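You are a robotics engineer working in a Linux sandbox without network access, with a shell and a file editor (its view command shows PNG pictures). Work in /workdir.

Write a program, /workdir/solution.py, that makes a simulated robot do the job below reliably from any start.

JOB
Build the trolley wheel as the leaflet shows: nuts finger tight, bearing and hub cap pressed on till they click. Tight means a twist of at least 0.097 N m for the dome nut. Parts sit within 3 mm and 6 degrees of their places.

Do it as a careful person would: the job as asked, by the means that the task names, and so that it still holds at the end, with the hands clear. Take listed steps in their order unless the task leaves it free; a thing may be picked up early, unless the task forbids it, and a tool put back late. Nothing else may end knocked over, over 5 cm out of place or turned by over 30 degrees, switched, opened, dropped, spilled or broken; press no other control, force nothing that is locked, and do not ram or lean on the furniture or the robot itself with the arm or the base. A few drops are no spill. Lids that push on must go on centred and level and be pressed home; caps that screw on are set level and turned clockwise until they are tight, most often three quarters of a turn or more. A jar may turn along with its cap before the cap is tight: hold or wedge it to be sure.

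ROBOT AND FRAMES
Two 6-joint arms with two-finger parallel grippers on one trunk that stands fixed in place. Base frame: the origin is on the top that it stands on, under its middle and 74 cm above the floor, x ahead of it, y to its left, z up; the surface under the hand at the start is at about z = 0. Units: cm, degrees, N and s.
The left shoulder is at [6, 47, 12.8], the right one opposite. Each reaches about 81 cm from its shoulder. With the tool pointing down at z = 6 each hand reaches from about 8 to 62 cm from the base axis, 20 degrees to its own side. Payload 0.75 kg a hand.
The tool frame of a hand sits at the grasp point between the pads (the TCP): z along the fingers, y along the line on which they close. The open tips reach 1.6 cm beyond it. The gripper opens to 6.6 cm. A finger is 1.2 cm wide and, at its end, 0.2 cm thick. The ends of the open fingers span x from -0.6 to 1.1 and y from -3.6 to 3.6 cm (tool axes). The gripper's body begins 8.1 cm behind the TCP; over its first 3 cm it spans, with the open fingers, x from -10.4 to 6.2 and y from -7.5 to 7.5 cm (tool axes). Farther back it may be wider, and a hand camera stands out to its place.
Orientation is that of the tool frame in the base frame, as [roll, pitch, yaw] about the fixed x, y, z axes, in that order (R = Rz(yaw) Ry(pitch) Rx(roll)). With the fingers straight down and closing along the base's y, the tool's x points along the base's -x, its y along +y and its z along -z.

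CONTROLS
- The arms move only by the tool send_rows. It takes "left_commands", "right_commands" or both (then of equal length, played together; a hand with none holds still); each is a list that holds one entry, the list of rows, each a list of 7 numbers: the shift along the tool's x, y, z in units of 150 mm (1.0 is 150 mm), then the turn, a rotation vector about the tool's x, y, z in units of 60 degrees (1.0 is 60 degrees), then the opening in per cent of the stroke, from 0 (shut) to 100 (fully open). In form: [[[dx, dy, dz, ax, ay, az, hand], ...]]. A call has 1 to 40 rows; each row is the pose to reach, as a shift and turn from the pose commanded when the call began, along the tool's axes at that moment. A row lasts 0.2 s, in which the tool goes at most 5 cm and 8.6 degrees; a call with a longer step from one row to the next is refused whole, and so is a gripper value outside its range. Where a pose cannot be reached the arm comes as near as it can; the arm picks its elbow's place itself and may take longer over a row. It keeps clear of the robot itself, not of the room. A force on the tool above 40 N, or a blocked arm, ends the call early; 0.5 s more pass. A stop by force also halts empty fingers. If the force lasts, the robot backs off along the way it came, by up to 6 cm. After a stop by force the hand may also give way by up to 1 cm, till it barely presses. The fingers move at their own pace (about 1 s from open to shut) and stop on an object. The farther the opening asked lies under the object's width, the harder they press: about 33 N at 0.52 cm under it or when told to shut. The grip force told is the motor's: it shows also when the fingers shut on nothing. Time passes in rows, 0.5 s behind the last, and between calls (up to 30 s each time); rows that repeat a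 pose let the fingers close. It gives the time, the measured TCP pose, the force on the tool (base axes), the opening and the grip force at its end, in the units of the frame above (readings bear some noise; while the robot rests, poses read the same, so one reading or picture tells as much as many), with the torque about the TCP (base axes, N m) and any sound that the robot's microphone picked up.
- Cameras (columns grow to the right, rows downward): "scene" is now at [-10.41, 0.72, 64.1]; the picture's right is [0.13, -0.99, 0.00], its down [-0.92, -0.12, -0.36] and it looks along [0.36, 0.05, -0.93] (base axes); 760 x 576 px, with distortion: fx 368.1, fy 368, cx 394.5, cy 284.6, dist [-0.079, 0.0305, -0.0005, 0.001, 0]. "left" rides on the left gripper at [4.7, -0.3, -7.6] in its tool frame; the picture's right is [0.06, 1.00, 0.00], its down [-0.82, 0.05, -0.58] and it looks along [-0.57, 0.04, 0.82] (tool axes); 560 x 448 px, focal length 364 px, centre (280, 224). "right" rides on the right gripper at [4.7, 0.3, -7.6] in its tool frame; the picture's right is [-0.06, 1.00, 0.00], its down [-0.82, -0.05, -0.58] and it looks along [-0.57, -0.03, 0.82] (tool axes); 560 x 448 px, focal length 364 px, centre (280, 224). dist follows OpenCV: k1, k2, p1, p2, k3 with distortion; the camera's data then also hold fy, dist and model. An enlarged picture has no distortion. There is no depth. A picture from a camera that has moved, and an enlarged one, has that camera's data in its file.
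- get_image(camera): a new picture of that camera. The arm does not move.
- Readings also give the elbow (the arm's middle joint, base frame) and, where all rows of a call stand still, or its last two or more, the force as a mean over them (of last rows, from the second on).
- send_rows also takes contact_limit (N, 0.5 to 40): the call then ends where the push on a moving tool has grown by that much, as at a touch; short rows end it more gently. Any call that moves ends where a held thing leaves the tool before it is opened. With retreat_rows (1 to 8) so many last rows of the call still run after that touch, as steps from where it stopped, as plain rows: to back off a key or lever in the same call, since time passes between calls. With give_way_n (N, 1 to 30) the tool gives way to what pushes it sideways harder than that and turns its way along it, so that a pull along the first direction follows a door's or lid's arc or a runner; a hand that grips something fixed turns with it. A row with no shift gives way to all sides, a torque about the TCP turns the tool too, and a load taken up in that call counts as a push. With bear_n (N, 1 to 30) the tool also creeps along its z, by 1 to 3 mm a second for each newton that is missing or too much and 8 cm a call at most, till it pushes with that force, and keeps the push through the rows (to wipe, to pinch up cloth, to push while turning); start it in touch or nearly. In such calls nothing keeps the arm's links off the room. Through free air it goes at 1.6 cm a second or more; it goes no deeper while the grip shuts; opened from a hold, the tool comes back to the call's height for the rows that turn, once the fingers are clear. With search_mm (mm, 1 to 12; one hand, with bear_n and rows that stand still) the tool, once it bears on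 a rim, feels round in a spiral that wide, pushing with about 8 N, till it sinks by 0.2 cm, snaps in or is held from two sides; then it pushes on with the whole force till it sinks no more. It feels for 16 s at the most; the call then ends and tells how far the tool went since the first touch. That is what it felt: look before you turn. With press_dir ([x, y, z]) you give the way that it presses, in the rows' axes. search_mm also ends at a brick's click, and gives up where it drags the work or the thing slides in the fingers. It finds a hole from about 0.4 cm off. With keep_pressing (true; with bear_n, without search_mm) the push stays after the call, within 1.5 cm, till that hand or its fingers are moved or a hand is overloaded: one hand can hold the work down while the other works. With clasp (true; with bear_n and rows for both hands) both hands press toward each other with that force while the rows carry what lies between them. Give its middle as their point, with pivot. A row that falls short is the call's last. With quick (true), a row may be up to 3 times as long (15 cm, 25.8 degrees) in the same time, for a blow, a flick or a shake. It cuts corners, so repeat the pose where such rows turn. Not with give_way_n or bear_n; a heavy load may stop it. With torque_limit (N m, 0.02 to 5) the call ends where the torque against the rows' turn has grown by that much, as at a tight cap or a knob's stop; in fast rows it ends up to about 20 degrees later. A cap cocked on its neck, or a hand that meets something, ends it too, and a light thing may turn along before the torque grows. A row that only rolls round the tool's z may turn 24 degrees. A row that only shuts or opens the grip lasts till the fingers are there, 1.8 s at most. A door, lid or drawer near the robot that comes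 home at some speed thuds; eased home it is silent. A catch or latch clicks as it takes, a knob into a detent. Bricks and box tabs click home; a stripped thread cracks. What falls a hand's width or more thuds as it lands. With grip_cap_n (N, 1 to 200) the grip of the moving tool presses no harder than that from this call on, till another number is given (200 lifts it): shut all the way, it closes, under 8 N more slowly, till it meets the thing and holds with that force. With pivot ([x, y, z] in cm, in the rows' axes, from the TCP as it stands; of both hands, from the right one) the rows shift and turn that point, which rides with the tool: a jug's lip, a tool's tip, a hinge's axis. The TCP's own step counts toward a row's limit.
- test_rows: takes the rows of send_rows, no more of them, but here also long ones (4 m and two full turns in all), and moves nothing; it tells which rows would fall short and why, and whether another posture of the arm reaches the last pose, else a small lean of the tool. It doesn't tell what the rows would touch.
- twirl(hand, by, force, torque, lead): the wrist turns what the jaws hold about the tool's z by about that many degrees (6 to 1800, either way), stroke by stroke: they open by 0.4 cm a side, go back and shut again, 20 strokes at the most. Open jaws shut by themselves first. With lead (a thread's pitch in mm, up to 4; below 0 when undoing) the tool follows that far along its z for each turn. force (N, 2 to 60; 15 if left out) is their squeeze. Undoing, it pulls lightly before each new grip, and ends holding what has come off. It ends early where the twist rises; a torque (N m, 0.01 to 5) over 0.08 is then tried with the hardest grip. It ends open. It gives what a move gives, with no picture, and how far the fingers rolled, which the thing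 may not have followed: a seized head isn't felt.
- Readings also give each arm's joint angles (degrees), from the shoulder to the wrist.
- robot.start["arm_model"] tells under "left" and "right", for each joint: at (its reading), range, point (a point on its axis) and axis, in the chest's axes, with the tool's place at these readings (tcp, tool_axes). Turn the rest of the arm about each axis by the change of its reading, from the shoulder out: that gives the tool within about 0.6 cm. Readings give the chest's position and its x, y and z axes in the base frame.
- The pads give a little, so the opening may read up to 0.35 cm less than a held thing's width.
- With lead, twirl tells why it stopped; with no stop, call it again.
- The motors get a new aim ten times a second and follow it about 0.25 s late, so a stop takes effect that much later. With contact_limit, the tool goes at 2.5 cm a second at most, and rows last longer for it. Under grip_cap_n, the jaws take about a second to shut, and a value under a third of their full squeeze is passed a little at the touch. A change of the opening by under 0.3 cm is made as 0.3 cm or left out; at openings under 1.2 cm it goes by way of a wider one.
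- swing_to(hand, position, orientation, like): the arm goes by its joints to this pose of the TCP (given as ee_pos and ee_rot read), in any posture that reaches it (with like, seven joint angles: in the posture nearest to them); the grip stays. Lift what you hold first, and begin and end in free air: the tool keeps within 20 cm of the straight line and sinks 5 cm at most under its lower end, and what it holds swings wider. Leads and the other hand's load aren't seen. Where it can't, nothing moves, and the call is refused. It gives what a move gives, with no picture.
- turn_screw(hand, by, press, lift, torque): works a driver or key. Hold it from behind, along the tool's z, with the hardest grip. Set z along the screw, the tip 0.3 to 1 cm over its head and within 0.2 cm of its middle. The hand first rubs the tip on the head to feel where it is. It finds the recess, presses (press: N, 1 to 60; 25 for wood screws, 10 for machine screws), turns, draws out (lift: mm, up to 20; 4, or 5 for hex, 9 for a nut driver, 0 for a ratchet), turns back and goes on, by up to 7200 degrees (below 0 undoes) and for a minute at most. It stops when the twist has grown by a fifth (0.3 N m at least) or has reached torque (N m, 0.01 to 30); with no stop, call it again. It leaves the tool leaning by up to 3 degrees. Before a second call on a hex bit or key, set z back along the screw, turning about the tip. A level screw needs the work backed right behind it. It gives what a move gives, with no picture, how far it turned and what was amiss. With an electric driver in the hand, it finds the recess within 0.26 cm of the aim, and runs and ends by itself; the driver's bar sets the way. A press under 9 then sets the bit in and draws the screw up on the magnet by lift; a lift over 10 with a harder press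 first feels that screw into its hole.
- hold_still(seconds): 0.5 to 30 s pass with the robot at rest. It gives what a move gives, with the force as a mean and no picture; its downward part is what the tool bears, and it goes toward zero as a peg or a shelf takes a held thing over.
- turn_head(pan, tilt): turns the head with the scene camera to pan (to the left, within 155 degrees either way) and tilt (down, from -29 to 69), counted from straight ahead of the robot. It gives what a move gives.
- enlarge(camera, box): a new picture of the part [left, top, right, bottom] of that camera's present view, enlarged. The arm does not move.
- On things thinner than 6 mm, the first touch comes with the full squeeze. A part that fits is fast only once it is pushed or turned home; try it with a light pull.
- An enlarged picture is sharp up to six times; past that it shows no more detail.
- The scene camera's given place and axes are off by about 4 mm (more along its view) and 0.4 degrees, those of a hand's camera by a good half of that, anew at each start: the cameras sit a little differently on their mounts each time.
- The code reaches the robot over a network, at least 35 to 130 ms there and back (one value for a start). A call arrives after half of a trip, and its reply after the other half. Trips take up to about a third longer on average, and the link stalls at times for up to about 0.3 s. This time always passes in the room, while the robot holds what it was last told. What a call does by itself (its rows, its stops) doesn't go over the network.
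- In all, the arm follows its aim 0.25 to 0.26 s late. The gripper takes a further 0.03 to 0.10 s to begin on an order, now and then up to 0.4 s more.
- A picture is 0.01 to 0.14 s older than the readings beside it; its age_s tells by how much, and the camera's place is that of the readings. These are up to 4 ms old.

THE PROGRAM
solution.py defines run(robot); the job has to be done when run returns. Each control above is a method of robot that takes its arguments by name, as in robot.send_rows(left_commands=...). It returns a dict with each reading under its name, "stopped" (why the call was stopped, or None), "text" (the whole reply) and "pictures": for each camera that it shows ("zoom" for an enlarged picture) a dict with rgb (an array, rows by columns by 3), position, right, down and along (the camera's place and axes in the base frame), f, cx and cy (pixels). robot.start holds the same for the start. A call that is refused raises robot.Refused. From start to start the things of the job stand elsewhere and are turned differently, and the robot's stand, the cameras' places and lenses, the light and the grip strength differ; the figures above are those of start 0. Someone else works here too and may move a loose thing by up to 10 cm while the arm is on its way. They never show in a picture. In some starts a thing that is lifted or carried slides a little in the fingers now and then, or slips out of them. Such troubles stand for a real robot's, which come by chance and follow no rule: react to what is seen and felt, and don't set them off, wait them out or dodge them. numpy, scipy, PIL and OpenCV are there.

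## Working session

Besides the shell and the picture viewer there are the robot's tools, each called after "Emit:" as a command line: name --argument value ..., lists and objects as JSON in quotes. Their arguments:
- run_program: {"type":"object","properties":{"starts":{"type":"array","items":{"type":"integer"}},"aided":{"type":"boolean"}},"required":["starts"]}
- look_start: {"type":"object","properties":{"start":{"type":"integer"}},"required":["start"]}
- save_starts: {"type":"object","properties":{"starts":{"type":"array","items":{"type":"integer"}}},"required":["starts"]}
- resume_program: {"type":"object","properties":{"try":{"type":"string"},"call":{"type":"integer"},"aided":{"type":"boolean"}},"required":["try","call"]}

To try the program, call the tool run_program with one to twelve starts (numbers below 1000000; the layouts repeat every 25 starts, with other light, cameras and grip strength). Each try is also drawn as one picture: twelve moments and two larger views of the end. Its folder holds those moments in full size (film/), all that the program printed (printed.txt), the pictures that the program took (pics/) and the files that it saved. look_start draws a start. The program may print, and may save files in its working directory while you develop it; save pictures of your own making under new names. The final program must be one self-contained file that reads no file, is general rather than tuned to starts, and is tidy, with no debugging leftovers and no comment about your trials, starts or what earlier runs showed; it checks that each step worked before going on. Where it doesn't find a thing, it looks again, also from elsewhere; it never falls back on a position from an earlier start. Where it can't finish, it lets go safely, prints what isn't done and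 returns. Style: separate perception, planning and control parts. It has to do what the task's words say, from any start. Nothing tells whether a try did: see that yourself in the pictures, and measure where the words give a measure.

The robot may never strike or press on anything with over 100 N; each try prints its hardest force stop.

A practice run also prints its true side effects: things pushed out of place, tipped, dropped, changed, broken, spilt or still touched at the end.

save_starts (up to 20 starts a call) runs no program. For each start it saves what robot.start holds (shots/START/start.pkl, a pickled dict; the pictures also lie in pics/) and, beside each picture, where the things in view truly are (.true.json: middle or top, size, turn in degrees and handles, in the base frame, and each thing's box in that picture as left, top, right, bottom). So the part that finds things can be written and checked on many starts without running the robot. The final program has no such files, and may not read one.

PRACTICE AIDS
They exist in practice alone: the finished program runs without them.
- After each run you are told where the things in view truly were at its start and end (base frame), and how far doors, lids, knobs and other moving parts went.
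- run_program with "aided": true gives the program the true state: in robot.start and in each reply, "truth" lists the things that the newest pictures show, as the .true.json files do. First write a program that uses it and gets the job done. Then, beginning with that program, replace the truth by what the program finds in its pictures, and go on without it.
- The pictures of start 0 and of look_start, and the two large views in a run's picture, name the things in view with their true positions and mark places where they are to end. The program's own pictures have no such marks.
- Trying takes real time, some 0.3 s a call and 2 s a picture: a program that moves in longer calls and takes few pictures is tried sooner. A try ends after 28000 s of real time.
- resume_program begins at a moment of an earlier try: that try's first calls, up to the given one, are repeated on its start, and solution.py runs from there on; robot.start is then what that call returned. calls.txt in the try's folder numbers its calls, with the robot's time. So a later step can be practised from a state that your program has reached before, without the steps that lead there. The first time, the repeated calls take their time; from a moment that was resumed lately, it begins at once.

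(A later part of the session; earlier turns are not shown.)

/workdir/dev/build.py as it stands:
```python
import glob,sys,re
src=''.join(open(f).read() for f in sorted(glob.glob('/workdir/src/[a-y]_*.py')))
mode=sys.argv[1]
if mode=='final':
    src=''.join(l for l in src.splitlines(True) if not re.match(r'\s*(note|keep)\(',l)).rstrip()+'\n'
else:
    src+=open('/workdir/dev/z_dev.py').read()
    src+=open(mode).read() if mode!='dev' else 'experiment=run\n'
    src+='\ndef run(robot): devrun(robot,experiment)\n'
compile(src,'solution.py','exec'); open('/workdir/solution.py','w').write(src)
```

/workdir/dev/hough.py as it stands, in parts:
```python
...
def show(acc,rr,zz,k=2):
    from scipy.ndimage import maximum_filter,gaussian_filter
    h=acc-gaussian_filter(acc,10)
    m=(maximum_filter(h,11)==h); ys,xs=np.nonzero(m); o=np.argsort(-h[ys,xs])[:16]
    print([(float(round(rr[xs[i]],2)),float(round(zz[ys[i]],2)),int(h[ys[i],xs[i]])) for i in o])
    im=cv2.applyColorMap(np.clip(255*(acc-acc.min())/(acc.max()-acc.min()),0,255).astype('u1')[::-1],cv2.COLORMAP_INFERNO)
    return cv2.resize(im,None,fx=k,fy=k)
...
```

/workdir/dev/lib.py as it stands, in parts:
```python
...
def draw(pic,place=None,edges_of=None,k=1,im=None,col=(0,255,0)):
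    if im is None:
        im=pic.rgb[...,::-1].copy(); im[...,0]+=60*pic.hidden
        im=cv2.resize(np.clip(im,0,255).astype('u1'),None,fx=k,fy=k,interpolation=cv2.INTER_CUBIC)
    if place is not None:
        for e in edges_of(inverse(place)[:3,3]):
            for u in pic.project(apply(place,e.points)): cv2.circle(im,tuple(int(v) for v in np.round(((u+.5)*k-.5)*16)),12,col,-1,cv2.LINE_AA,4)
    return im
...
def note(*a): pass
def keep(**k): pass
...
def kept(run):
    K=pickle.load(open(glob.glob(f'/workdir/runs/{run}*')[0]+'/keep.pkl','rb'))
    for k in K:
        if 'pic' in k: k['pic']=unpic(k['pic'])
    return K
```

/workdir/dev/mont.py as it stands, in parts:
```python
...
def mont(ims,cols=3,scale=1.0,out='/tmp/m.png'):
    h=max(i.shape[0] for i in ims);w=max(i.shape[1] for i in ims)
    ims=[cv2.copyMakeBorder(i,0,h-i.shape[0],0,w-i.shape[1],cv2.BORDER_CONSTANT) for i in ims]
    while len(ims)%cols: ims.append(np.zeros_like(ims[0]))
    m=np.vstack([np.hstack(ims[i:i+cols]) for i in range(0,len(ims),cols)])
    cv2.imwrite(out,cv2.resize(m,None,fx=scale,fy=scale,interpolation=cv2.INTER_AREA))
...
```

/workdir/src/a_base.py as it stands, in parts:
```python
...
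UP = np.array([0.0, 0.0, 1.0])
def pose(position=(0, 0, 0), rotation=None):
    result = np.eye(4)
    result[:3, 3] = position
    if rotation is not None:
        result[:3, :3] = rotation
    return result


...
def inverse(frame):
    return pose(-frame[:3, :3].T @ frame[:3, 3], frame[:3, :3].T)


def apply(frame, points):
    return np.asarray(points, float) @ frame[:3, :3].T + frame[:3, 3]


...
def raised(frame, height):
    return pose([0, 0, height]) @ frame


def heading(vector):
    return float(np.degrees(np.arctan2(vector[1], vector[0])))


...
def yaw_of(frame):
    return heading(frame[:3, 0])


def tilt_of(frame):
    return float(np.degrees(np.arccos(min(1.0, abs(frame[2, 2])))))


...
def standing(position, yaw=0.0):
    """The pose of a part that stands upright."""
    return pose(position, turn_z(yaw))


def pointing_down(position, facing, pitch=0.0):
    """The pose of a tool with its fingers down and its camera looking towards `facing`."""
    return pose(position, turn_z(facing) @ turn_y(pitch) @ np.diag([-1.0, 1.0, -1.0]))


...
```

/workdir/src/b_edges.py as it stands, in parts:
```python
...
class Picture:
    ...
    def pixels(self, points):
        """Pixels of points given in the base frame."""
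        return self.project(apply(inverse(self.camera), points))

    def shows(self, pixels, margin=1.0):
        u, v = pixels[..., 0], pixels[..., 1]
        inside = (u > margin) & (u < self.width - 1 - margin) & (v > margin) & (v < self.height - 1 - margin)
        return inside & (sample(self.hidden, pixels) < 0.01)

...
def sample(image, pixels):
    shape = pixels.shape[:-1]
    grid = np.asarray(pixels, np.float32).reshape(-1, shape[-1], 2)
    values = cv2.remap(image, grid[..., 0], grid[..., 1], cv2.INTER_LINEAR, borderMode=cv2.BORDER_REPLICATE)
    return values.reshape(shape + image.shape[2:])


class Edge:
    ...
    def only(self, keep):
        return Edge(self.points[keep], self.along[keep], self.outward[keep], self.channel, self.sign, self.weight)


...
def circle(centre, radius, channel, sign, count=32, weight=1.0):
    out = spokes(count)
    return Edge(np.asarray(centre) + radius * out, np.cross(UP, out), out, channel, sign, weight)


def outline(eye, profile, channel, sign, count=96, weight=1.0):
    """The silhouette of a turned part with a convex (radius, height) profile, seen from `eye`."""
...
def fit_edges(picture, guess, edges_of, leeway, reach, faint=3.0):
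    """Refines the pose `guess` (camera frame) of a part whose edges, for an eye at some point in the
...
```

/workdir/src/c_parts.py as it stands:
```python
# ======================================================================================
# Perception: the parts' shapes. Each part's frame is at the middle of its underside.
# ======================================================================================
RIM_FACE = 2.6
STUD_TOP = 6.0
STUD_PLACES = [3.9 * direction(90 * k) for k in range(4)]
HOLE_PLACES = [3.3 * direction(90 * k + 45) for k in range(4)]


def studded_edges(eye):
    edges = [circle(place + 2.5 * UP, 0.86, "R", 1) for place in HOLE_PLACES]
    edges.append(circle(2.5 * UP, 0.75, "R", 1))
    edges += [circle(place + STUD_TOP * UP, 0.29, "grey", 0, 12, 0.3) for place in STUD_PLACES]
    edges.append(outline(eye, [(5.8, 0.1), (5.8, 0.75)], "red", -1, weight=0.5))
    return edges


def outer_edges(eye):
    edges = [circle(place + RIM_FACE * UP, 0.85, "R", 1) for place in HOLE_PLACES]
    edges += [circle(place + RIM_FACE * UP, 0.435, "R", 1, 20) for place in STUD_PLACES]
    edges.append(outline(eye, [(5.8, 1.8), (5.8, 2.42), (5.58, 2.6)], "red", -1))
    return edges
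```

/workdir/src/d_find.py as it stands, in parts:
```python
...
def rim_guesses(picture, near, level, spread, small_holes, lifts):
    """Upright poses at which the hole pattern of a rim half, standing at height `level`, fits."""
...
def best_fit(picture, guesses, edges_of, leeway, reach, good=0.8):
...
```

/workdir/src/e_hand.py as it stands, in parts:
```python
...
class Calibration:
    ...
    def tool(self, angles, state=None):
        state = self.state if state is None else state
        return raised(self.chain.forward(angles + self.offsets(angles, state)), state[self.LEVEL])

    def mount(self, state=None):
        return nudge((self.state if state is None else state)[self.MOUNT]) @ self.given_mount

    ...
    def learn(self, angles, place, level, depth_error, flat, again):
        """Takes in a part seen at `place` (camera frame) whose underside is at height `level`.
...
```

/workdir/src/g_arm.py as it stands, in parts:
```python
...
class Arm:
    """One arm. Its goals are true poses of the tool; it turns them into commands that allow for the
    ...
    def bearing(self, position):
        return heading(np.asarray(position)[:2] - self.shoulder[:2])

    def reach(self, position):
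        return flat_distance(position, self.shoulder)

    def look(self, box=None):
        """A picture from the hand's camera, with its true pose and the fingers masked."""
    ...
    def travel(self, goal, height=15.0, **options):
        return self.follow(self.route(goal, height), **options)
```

```bash
cd /workdir && cat > /tmp/a.py <<'E'
import sys; sys.path.insert(0,'dev')
from lib import *
K=kept('009')
print([(k['tag'],k['call']) for k in K])
ims=[draw(k['pic']) for k in K if k['tag'] in('tyre','pre','holder')]
mont(ims,3,1)
ims=[draw(k['pic']) for k in K if k['tag'] in('held',)]
import shutil; shutil.copy('/tmp/m.png','/tmp/m1.png')
mont(ims,3,1)
E
python3 /tmp/a.py; cat dev/mont.py; cat runs/009_start0/printed.txt | tail -20
```

```text
[('rim', 4), ('rim', 6), ('tyre', 8), ('tyre', 10), ('tyre', 12), ('tyre', 15), ('pre', 20), ('pre', 22), ('rim', 29), ('rim', 31), ('rim', 32), ('held', 34), ('held', 37), ('holder', 38), ('held', 40), ('held', 42), ('held', 44), ('held', 46), ('held', 49)]
import sys,cv2,numpy as np
def mont(ims,cols=3,scale=1.0,out='/tmp/m.png'):
    h=max(i.shape[0] for i in ims);w=max(i.shape[1] for i in ims)
    ims=[cv2.copyMakeBorder(i,0,h-i.shape[0],0,w-i.shape[1],cv2.BORDER_CONSTANT) for i in ims]
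    while len(ims)%cols: ims.append(np.zeros_like(ims[0]))
    m=np.vstack([np.hstack(ims[i:i+cols]) for i in range(0,len(ims),cols)])
    cv2.imwrite(out,cv2.resize(m,None,fx=scale,fy=scale,interpolation=cv2.INTER_AREA))
if __name__=='__main__':
    ims=[]
    for f in sys.argv[3:]:
        i=cv2.imread(f); cv2.putText(i,f.split('/')[-1][:-4],(5,20),0,0.7,(0,255,0),2); ims.append(i)
    mont(ims,int(sys.argv[1]),float(sys.argv[2]))
```

View /tmp/m1.png

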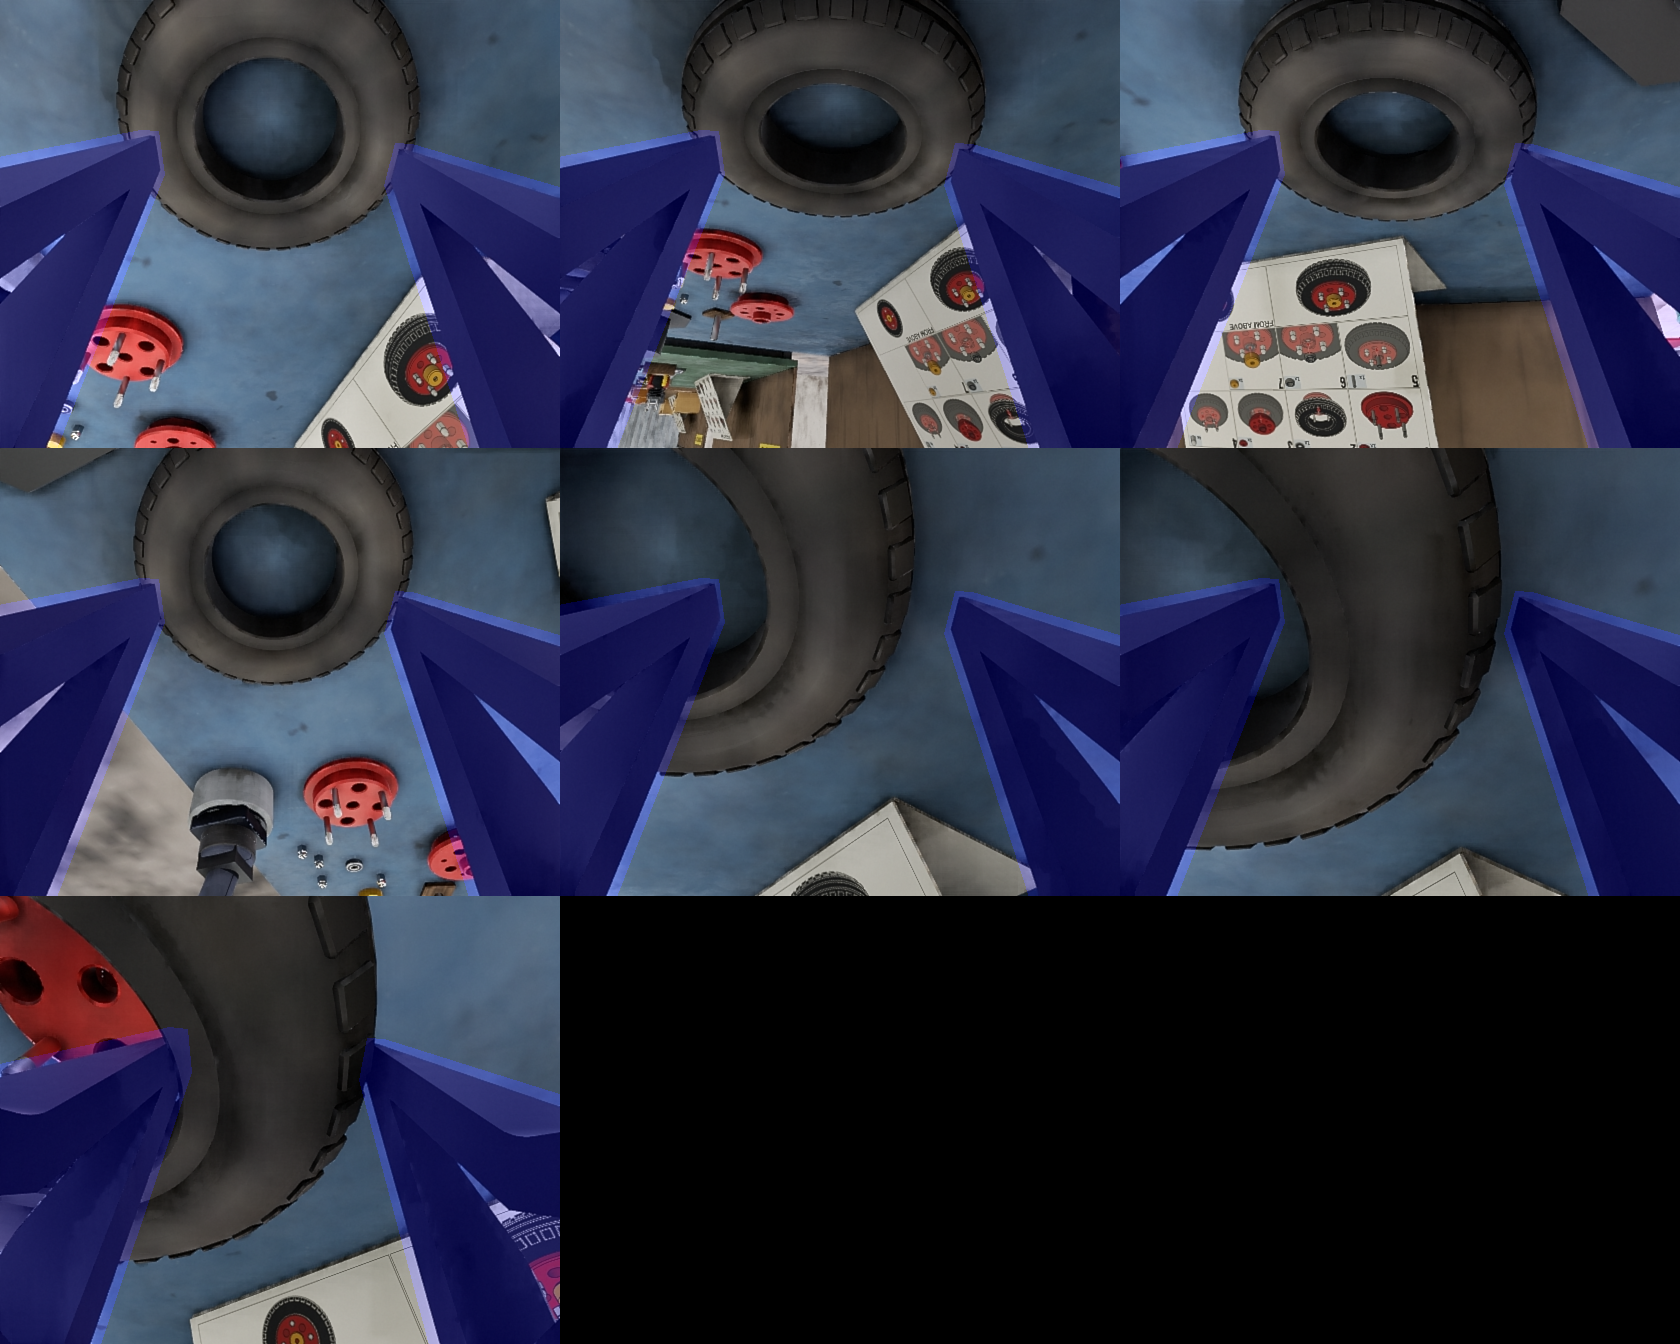

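View /tmp/m.png

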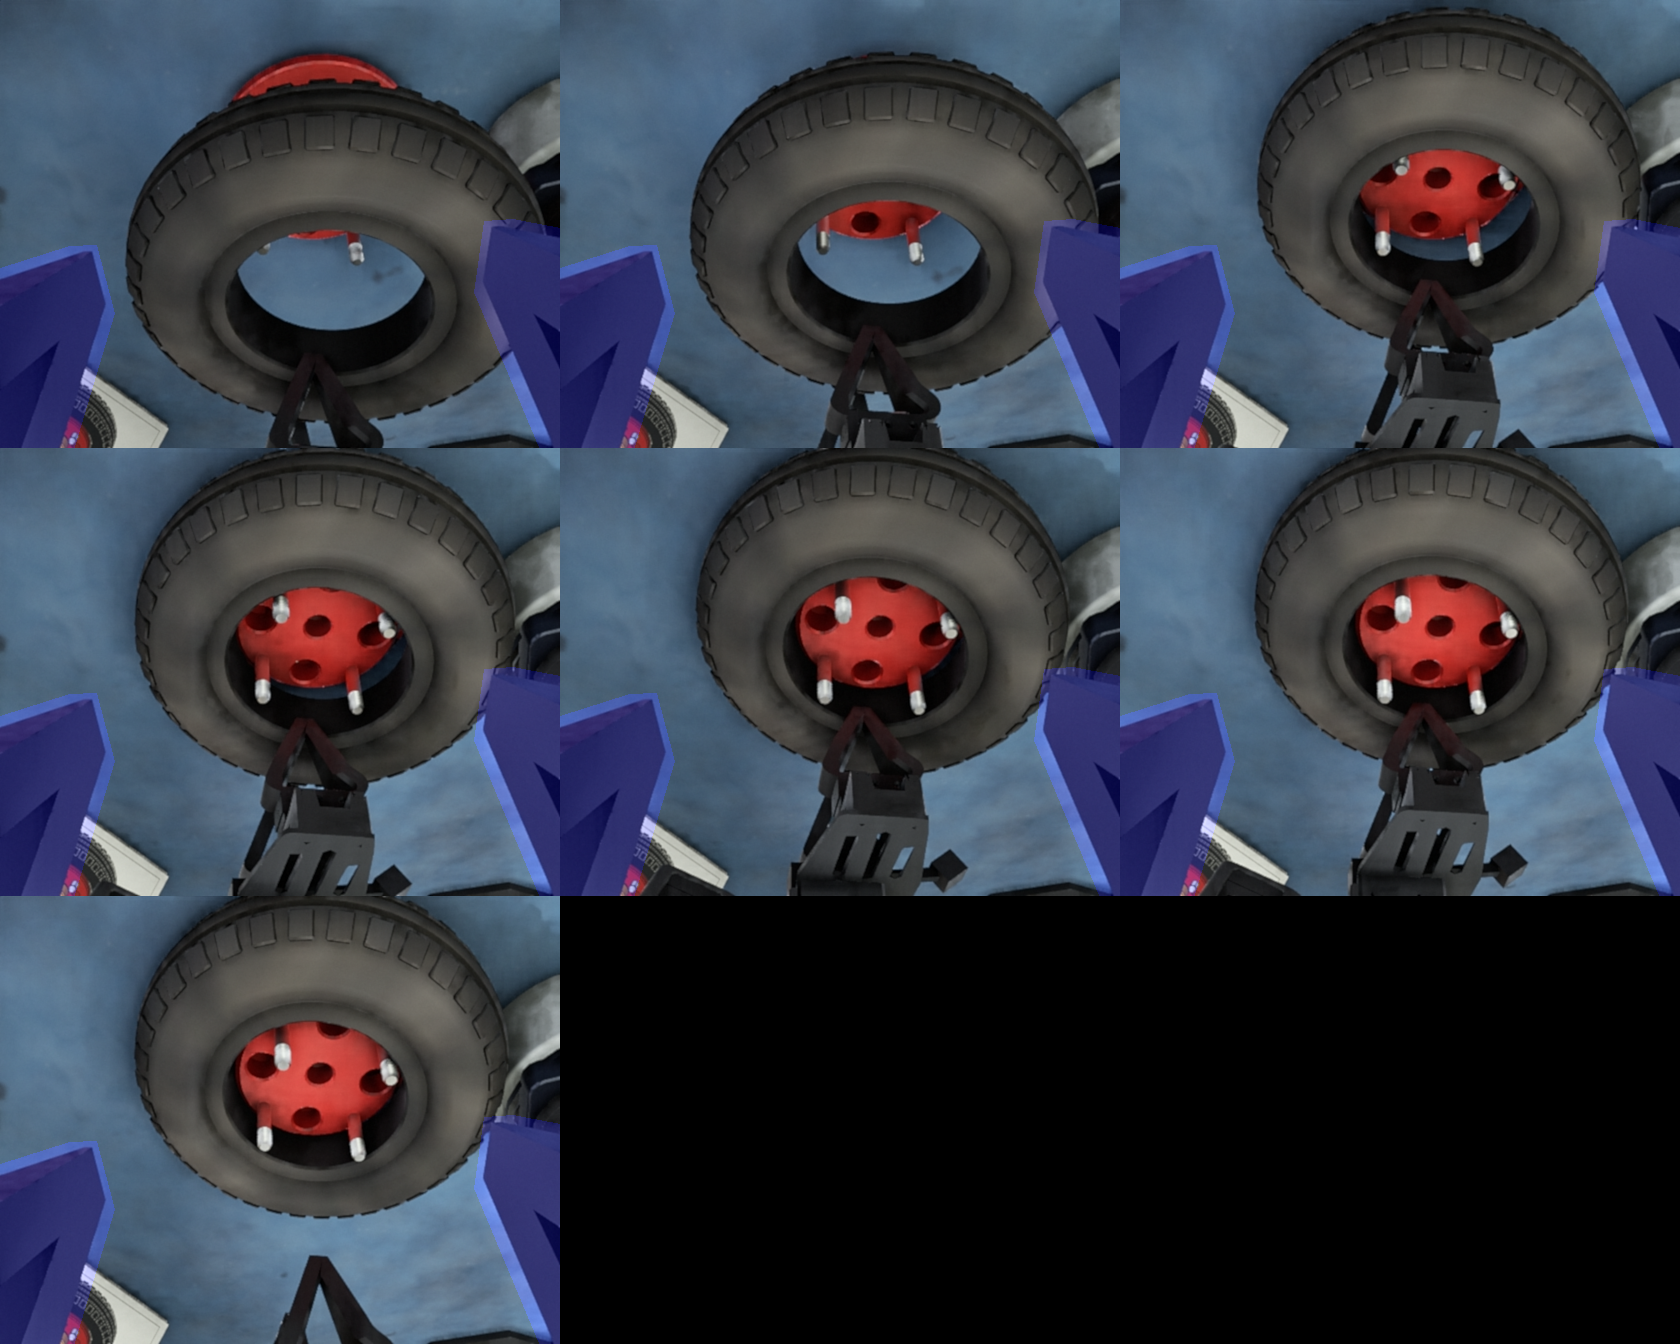

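```bash
cd /workdir && cat > /tmp/a.py <<'E'
import sys; sys.path.insert(0,'dev')
from lib import *
from scipy.optimize import least_squares
K=kept('009')
T=[k for k in K if k['tag'] in ('tyre',)]; P=[k['pic'] for k in K if k['tag'] in('tyre','pre')]
c=T[0]['at']; print(c)
def hough(P,c,rr,zz):
    acc=np.zeros((len(zz),len(rr)),'f4'); R,Z=np.meshgrid(rr,zz)
    for p in P:
        f=np.log(p.rgb+25); f=cv2.GaussianBlur(f,(0,0),.8)
        G=np.minimum(np.sqrt((cv2.Sobel(f,-1,1,0)**2+cv2.Sobel(f,-1,0,1)**2).sum(2)),0.8).astype('f4')*(cv2.dilate(p.hidden,np.ones((5,5)))<.5)
        for t in np.arange(90)*2*np.pi/90:
            X=np.stack([c[0]+R*np.cos(t),c[1]+R*np.sin(t),Z],-1); u=p.pixels(X)
            acc+=sample(G.astype('f4'),u)*p.shows(u)
    return acc
best=[]
for dx in np.arange(-.6,.61,.1):
  for dy in np.arange(-.6,.61,.1):
    best.append((hough(P,c+[dx,dy,0],np.arange(4.6,5.1,.04),np.arange(0,4.6,.1)).max(),dx,dy))
best.sort(reverse=True); print(best[:3]); c=c+[best[0][1],best[0][2],0]
rr=np.arange(4,10.6,.02); zz=np.arange(-.5,5.6,.02); acc=hough(P,c,rr,zz)
from hough import show
mont([show(acc,rr,zz,3)],1,1); print(c)
E
python3 /tmp/a.py
```

```text
[15.17 25.85  2.5 ]
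[(np.float32(317.25018), np.float64(0.49999999999999967), np.float64(-0.10000000000000009)), (np.float32(316.9173), np.float64(0.3999999999999998), np.float64(-0.10000000000000009)), (np.float32(316.86865), np.float64(0.49999999999999967), np.float64(-0.20000000000000007))]
[(4.88, 4.12, 92), (5.92, 4.12, 54), (8.84, 4.6, 49), (9.78, 3.82, 47), (6.16, 4.5, 27), (9.9, 3.18, 25), (4.38, 0.76, 21), (4.66, 3.1, 20), (4.68, 2.56, 20), (10.0, 2.86, 19), (5.06, 5.5, 17), (5.0, 0.2, 16), (4.56, 5.02, 16), (4.7, 3.46, 15), (5.54, 4.84, 14), (5.36, 3.46, 14)]
[15.67 25.75  2.5 ]
```

View /tmp/m.png

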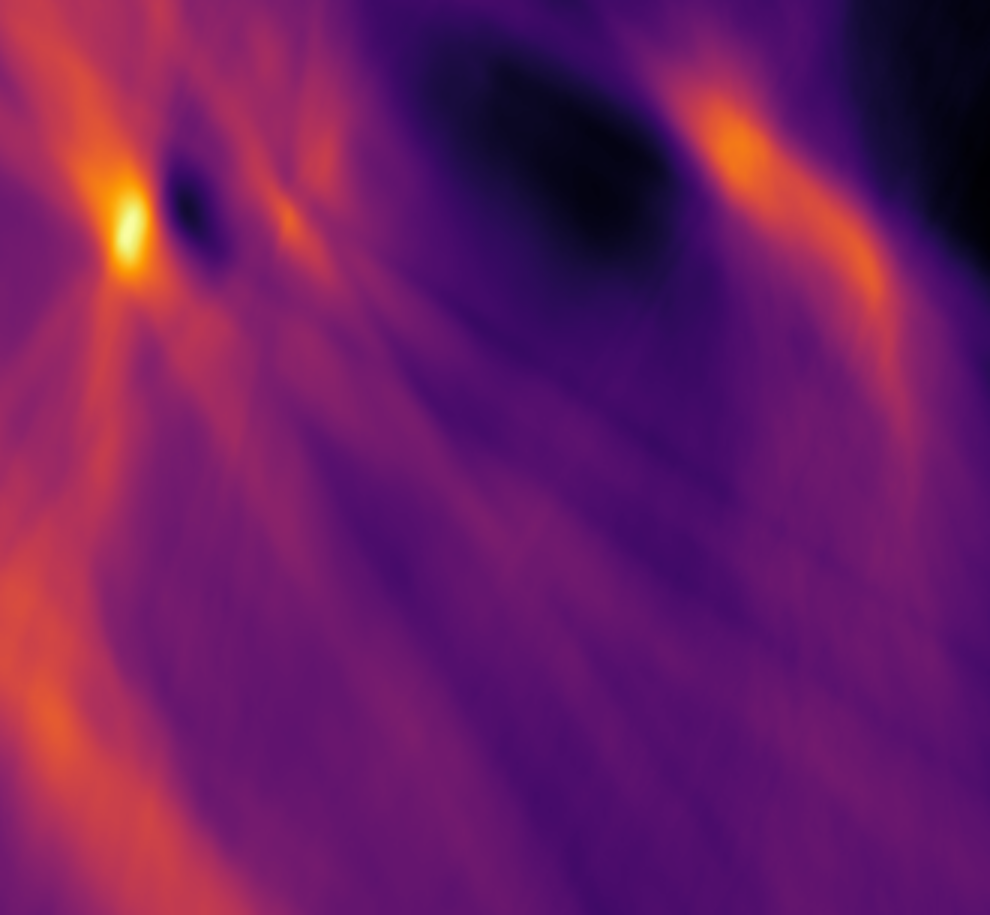

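```bash
cd /workdir && cat >> src/c_parts.py <<'E'
TYRE_BORE = 4.87
TYRE_TREAD = [(8.8, 0.33), (9.45, 0.8), (9.8, 1.3), (9.97, 2.0), (9.97, 3.0), (9.8, 3.7), (9.45, 4.2), (8.8, 4.67),
              (7.8, 4.98)]


def tyre_edges(eye):
    top, bottom = circle(4.15 * UP, TYRE_BORE, "log", 1, 72), circle(0.85 * UP, TYRE_BORE, "blue", -1, 72)
    through = bottom.points + (eye - bottom.points) * 3.3 / max(eye[2] - 0.85, 1.0)
    wall_seen = top.outward @ eye < TYRE_BORE
    near = circle(4.15 * UP, TYRE_BORE, "blue", -1, 72).only(~wall_seen)
    return [top.only(wall_seen), near, bottom.only(np.hypot(through[:, 0], through[:, 1]) < TYRE_BORE),
            outline(eye, TYRE_TREAD, "blue", 1, 144)]


E
cat > /tmp/a.py <<'E'
import sys; sys.path.insert(0,'dev')
from lib import *
K=kept('009'); ims=[]
c=np.array([15.67,25.75,0])
for k in K:
    p=k['pic']
    if k['tag'] in('tyre','pre'): g=standing(c)
    elif k['tag']=='held':
        z={34:8,37:6.1,40:2.8,42:2.1,44:1.2,46:1,49:1}[k['call']]; g=raised(k['at'],z)
    else: continue
    f=fit_edges(p,inverse(p.camera)@g,tyre_edges,(1,1,1.5,8,8,.01),1.2); f=fit_edges(p,f.place,tyre_edges,(1,1,1.5,8,8,.01),.4)
    print(k['tag'],k['call'],round(f.share,2),f.count,apply(f.pose,[0,0,2.5]),round(tilt_of(f.pose),1),'lean to',round(heading(f.pose[:3,2])), k['at'][:3,3] if k['tag']=='held' else '')
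    ims.append(draw(p,f.place,tyre_edges))
mont(ims[:12],4,.85)
E
python3 /tmp/a.py
```

```text
tyre 8 0.61 127 [15.54 25.71  2.31] 1.5 lean to 143 
tyre 10 0.49 99 [15.66 25.56  2.41] 1.0 lean to 137 
tyre 12 0.55 111 [15.7  25.7   2.36] 1.0 lean to -139 
tyre 15 0.51 107 [15.63 25.77  2.32] 0.9 lean to 67 
pre 20 0.61 52 [15.67 25.71  2.64] 2.3 lean to 31 
pre 22 0.54 45 [15.76 25.72  2.51] 0.7 lean to 77 
held 34 0.6 139 [12.9  -3.68 10.45] 7.6 lean to -48 [12.85 -4.16  0.  ]
held 37 0.63 148 [12.82 -3.79  8.62] 6.9 lean to -45 [12.85 -4.16  0.  ]
held 40 0.52 125 [12.77 -3.91  5.17] 7.0 lean to -44 [12.85 -4.16  0.  ]
held 42 0.48 112 [12.94 -4.08  4.49] 7.9 lean to -38 [12.85 -4.16  0.  ]
held 44 0.39 90 [12.99 -4.11  3.66] 9.6 lean to -28 [12.85 -4.16  0.  ]
held 46 0.36 82 [13.02 -4.19  3.43] 8.3 lean to -24 [12.85 -4.16  0.  ]
held 49 0.43 97 [13.   -4.21  3.35] 8.3 lean to -27 [12.85 -4.16  0.  ]
```

View /tmp/m.png

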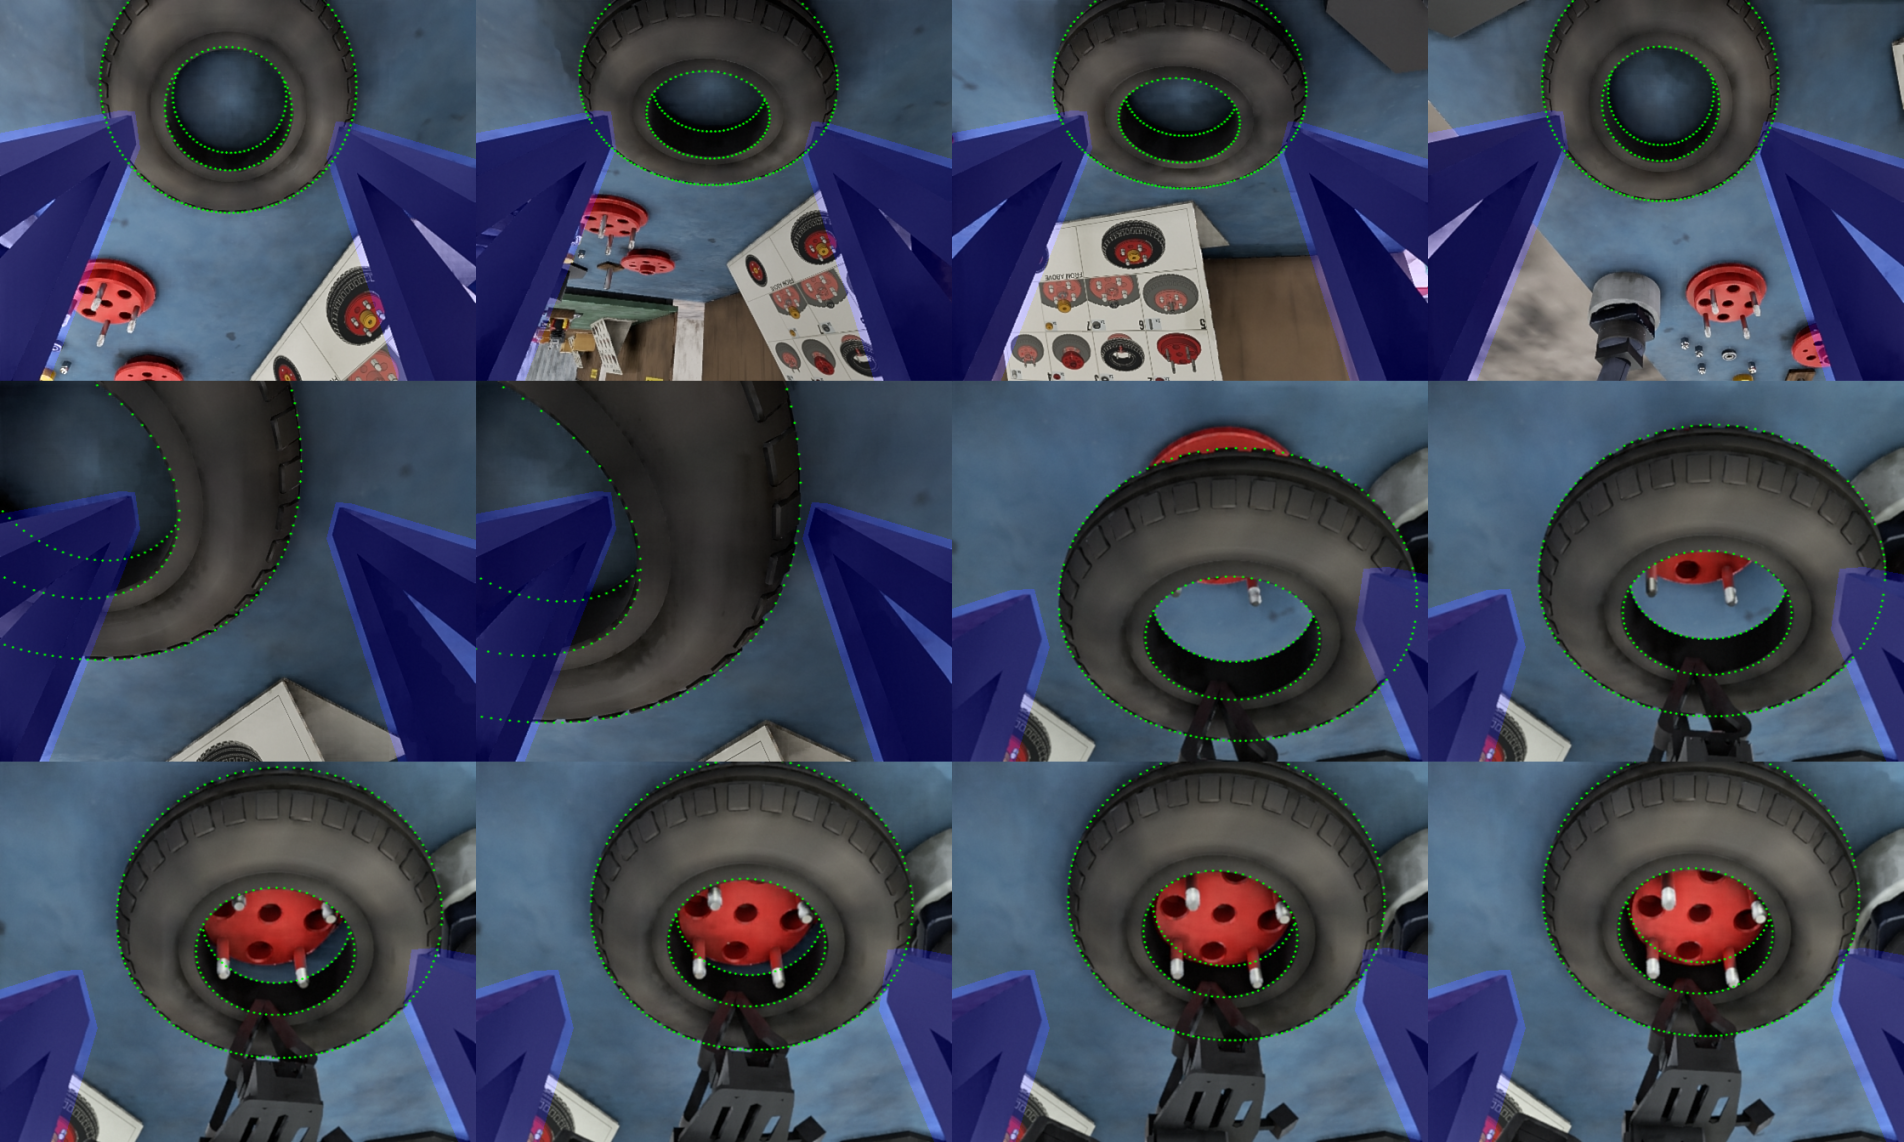

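```bash
cd /workdir
cat > /tmp/a.py <<'E'
import sys; sys.path.insert(0,'dev')
from lib import *
ims=[]
for s in (3,4):
    L=pickle.load(open(f'runs/004_start{s}/log.pkl','rb'))
    print([(i,l['name']) for i,l in enumerate(L) if l.get('pic') is not None and l['pic']['f']>400])
    for l in L:
        if l.get('pic') is not None and l['pic']['f']>400 and any(n in l['name'] for n in('nut','bear','cap','tube')): ims.append(l['pic']['rgb'][...,::-1].copy())
mont(ims,4,.7)
E
python3 /tmp/a.py
```

```text
Traceback (most recent call last):
  File "/tmp/a.py", line 6, in <module>
    print([(i,l['name']) for i,l in enumerate(L) if l.get('pic') is not None and l['pic']['f']>400])
                                                    ^^^^^
AttributeError: 'list' object has no attribute 'get'
```

View /tmp/m.png

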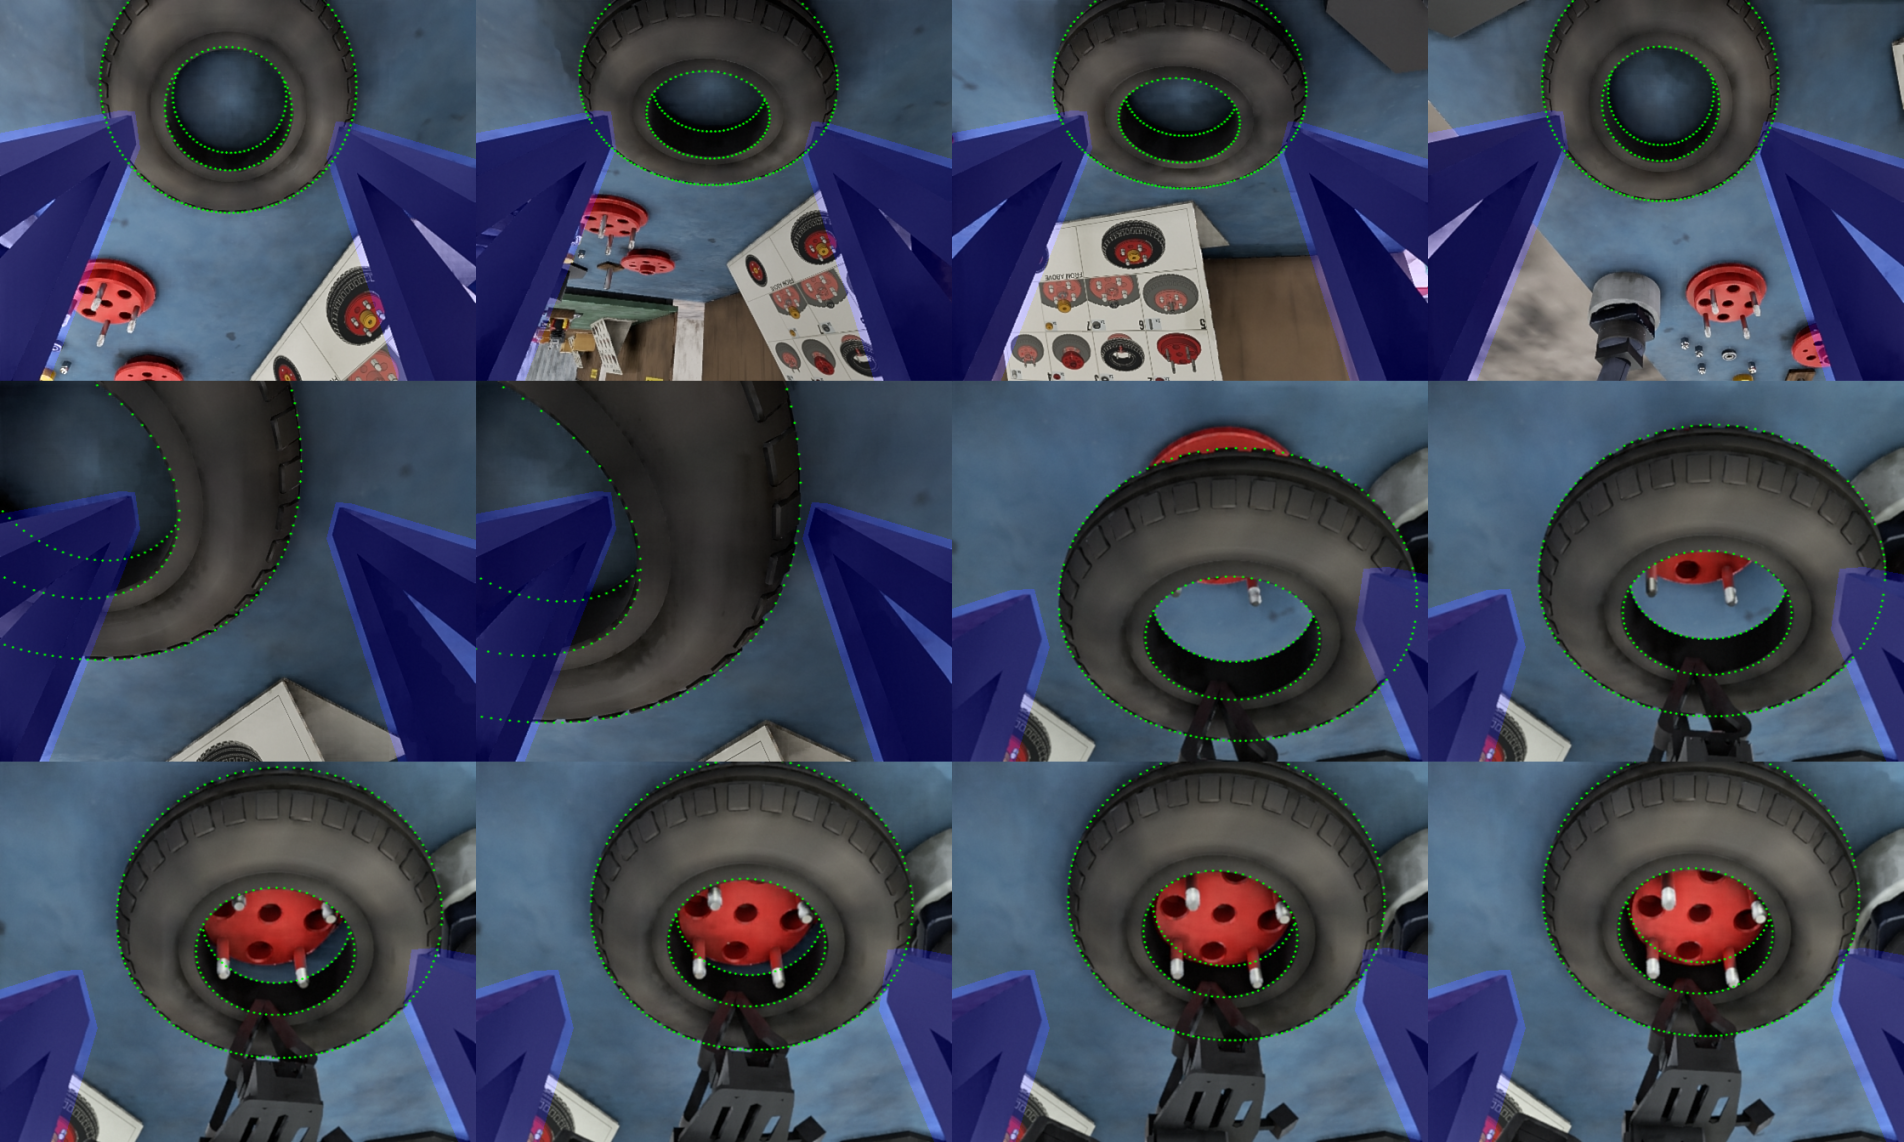

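```bash
cd /workdir && cat > dev/xh.py <<'E'
def see_rim(arm,near,outer,level=0,again=False,box=None,spread=3):
    p=arm.look(box); ed=outer_edges if outer else studded_edges
    f=best_fit(p,rim_guesses(p,near,level,spread,outer,(-1,0,1))[:4],ed,(1,1,2,6,6,6),0.4)
    note('rim',arm.side,f.share,f.count); arm.calibration.learn(arm.angles,f.place,level,0.003,True,again)
    p.camera=arm.tool@arm.calibration.mount(); keep(picture=p,tag='rim',place=f.place)
    note('   at',f.pose[:3,3],yaw_of(f.pose),tilt_of(f.pose)); return standing([*f.pose[:2,3],level],yaw_of(f.pose))
def viewpose(arm,target,facing,dist,pitch,aim=20):
    R=pointing_down((0,0,0),facing,pitch); ray=np.array([-np.sin(np.radians(aim)),0,np.cos(np.radians(aim))])
    return pose(np.asarray(target)-R[:3,:3]@(arm.told_mount[:3,3]+ray*dist),R[:3,:3])
def zoombox(p,at,k):
    u=p.pixels(np.asarray(at)[None])[0]; w,h=280/k,224/k
    u=np.clip(u,[w,h],[560-w,448-h]); return [int(u[0]-w),int(u[1]-h),int(u[0]+w),int(u[1]+h)]
E
cat dev/xh.py > dev/x2.py; cat >> dev/x2.py <<'E'
def experiment(robot):
    T={}
    for t in robot.start['truth']: T.setdefault(t['name'],[]).append(t)
    C=lambda n,i=0: np.array(T[n][i]['centre'])
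    side='right' if C('outer rim half')[1]<0 else 'left'
    m=Arm(robot,side)
    c=C('studded rim half'); o=C('outer rim half')
    m.travel(viewpose(m,c,m.bearing(c),22,0),20); W=see_rim(m,c,False)
    m.travel(viewpose(m,c,m.bearing(c)*.3,18,0),10); W=see_rim(m,c,False,again=True)
    m.travel(viewpose(m,o,m.bearing(o),20,0),14); O=see_rim(m,o,True)
    m.travel(viewpose(m,o,m.bearing(o)*.3,16,0),10); O=see_rim(m,o,True,again=True)
    a=np.array([W[:2,3]@[1,1j],O[:2,3]@[1,1j]]); b=np.array([c[:2]@[1,1j],o[:2]@[1,1j]]); r=(a[1]-a[0])/(b[1]-b[0]); r/=abs(r)
    def mine(p): z=(p[:2]@[1,1j]-b.mean())*r+a.mean(); return np.array([z.real,z.imag,p[2]])
    for n in ('dome nut','wheel bearing','hub cap','spacer tube'):
        for i,t in enumerate(T.get(n,[])[:3]):
            at=mine(C(n,i))
            if np.hypot(*at[:2])<13 or m.reach(at)<15: continue
            for j,(d,pi,dy) in enumerate(((19,0,0),(13.5,0,0),(15,-20,0),(14,0,50*np.sign(m.shoulder[1])))):
                g=viewpose(m,at,m.bearing(at)+dy,d,pi)
                if g[2,3]<5: g=raised(g,5-g[2,3])
                try: m.travel(g,11 if j==0 else 8)
                except Failure: continue
                p=m.look(); keep(picture=p,tag=n,i=i,at=at,yaw=t['yaw']+np.degrees(np.angle(r)),zoom=0)
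                if j: keep(picture=m.look(zoombox(p,at,3.5)),tag=n,i=i,at=at,yaw=t['yaw']+np.degrees(np.angle(r)),zoom=1)
E
python3 dev/build.py dev/x2.py
```

```text
(no output)
```

Emit:
run_program --starts '[2,5,9]' --aided true

```text
start 2: the program ran to its end; ended at 90 s after 70 calls; force stops 0; side effects: none; picture: runs/010_start2/film.png
truly, at the start (base frame, cm): studded rim half middle [19.0, -0.1, 3.0], turned -24.0 degrees; trolley tyre middle [22.9, 27.3, 2.5], turned -119.0 degrees; outer rim half middle [25.8, -22.7, 2.0], turned -44.0 degrees; spacer tube middle [34.9, -36.5, 3.4], turned -58.0 degrees; dome nut middle [6.6, -20.7, 0.9], turned -61.0 degrees; dome nut middle [0.1, -19.3, 0.9], turned -58.0 degrees; dome nut middle [7.4, -15.0, 0.9], turned -110.0 degrees; dome nut middle [2.5, -32.2, 0.9], turned -90.0 degrees; wheel bearing middle [2.4, -9.7, 0.4], turned -87.0 degrees; hub cap middle [13.1, -28.6, 0.7], turned -87.0 degrees; peg block middle [34.9, -36.5, 1.2], turned -58.0 degrees
truly, at the end (base frame, cm): studded rim half middle [19.0, -0.1, 3.0], turned -24.0 degrees; trolley tyre middle [22.9, 27.3, 2.5], turned -119.0 degrees; outer rim half middle [25.8, -22.7, 2.0], turned -44.0 degrees; spacer tube middle [34.9, -36.5, 3.4], turned -58.0 degrees; dome nut middle [6.6, -20.7, 0.9], turned -61.0 degrees; dome nut middle [0.1, -19.3, 0.9], turned -58.0 degrees; dome nut middle [7.4, -15.0, 0.9], turned -110.0 degrees; dome nut middle [2.5, -32.2, 0.9], turned -90.0 degrees; wheel bearing middle [2.4, -9.7, 0.4], turned -87.0 degrees; hub cap middle [13.1, -28.6, 0.7], turned -87.0 degrees; peg block middle [34.9, -36.5, 1.2], turned -58.0 degrees

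start 5: the program ran to its end; ended at 110 s after 83 calls; force stops 0; side effects: none; picture: runs/010_start5/film.png
truly, at the start (base frame, cm): studded rim half middle [13.8, -10.4, 3.0], turned -37.0 degrees; trolley tyre middle [22.4, 18.7, 2.5], turned -68.0 degrees; outer rim half middle [25.3, -32.4, 2.0], turned -64.0 degrees; spacer tube middle [28.2, -45.2, 3.4], turned -105.0 degrees; dome nut middle [1.8, -14.5, 0.9], turned -84.0 degrees; dome nut middle [12.1, -31.4, 0.9], turned -108.0 degrees; dome nut middle [9.1, -22.7, 0.9], turned -100.0 degrees; dome nut middle [8.2, -28.1, 0.9], turned -74.0 degrees; wheel bearing middle [13.2, -26.5, 0.4], turned -108.0 degrees; hub cap middle [2.3, -25.6, 0.7], turned -96.0 degrees; peg block middle [28.2, -45.2, 1.2], turned -105.0 degrees; leaflet middle [50.5, -12.4, 13.3], turned -86.0 degrees
truly, at the end (base frame, cm): studded rim half middle [13.8, -10.4, 3.0], turned -37.0 degrees; trolley tyre middle [22.4, 18.7, 2.5], turned -68.0 degrees; outer rim half middle [25.3, -32.4, 2.0], turned -64.0 degrees; spacer tube middle [28.2, -45.2, 3.4], turned -105.0 degrees; dome nut middle [1.8, -14.5, 0.9], turned -84.0 degrees; dome nut middle [12.1, -31.4, 0.9], turned -108.0 degrees; dome nut middle [9.1, -22.7, 0.9], turned -100.0 degrees; dome nut middle [8.2, -28.1, 0.9], turned -74.0 degrees; wheel bearing middle [13.2, -26.5, 0.4], turned -108.0 degrees; hub cap middle [2.3, -25.6, 0.7], turned -96.0 degrees; peg block middle [28.2, -45.2, 1.2], turned -105.0 degrees; leaflet middle [50.5, -12.4, 13.3], turned -86.0 degrees

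start 9: the program ran to its end; ended at 55 s after 103 calls; force stops 2, the hardest at 40 N; side effects: none; picture: runs/010_start9/film.png
truly, at the start (base frame, cm): studded rim half middle [18.7, -4.0, 3.0], turned -30.0 degrees; trolley tyre middle [15.0, 26.6, 2.5], turned -64.0 degrees; outer rim half middle [28.3, -22.3, 2.0], turned -32.0 degrees; spacer tube middle [30.5, -34.7, 3.4], turned -90.0 degrees; dome nut middle [9.9, -22.5, 0.9], turned -93.0 degrees; dome nut middle [7.0, -25.7, 0.9], turned -90.0 degrees; dome nut middle [2.2, -26.8, 0.9], turned -70.0 degrees; dome nut middle [3.3, -16.8, 0.9], turned -57.0 degrees; wheel bearing middle [7.9, -15.5, 0.4], turned -75.0 degrees; hub cap middle [12.0, -30.9, 0.7], turned -108.0 degrees; leaflet middle [47.8, 13.9, 13.3], turned -94.0 degrees; peg block middle [30.5, -34.7, 1.2], turned -90.0 degrees
truly, at the end (base frame, cm): studded rim half middle [18.7, -4.0, 3.0], turned -30.0 degrees; trolley tyre middle [15.0, 26.6, 2.5], turned -64.0 degrees; outer rim half middle [28.3, -22.3, 2.0], turned -32.0 degrees; spacer tube middle [30.5, -34.7, 3.4], turned -90.0 degrees; dome nut middle [9.9, -22.5, 0.9], turned -93.0 degrees; dome nut middle [7.0, -25.7, 0.9], turned -90.0 degrees; dome nut middle [2.2, -26.8, 0.9], turned -70.0 degrees; dome nut middle [3.3, -16.8, 0.9], turned -57.0 degrees; wheel bearing middle [7.9, -15.5, 0.4], turned -75.0 degrees; hub cap middle [12.0, -30.9, 0.7], turned -108.0 degrees; leaflet middle [47.8, 13.9, 13.3], turned -94.0 degrees; peg block middle [30.5, -34.7, 1.2], turned -90.0 degrees
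```

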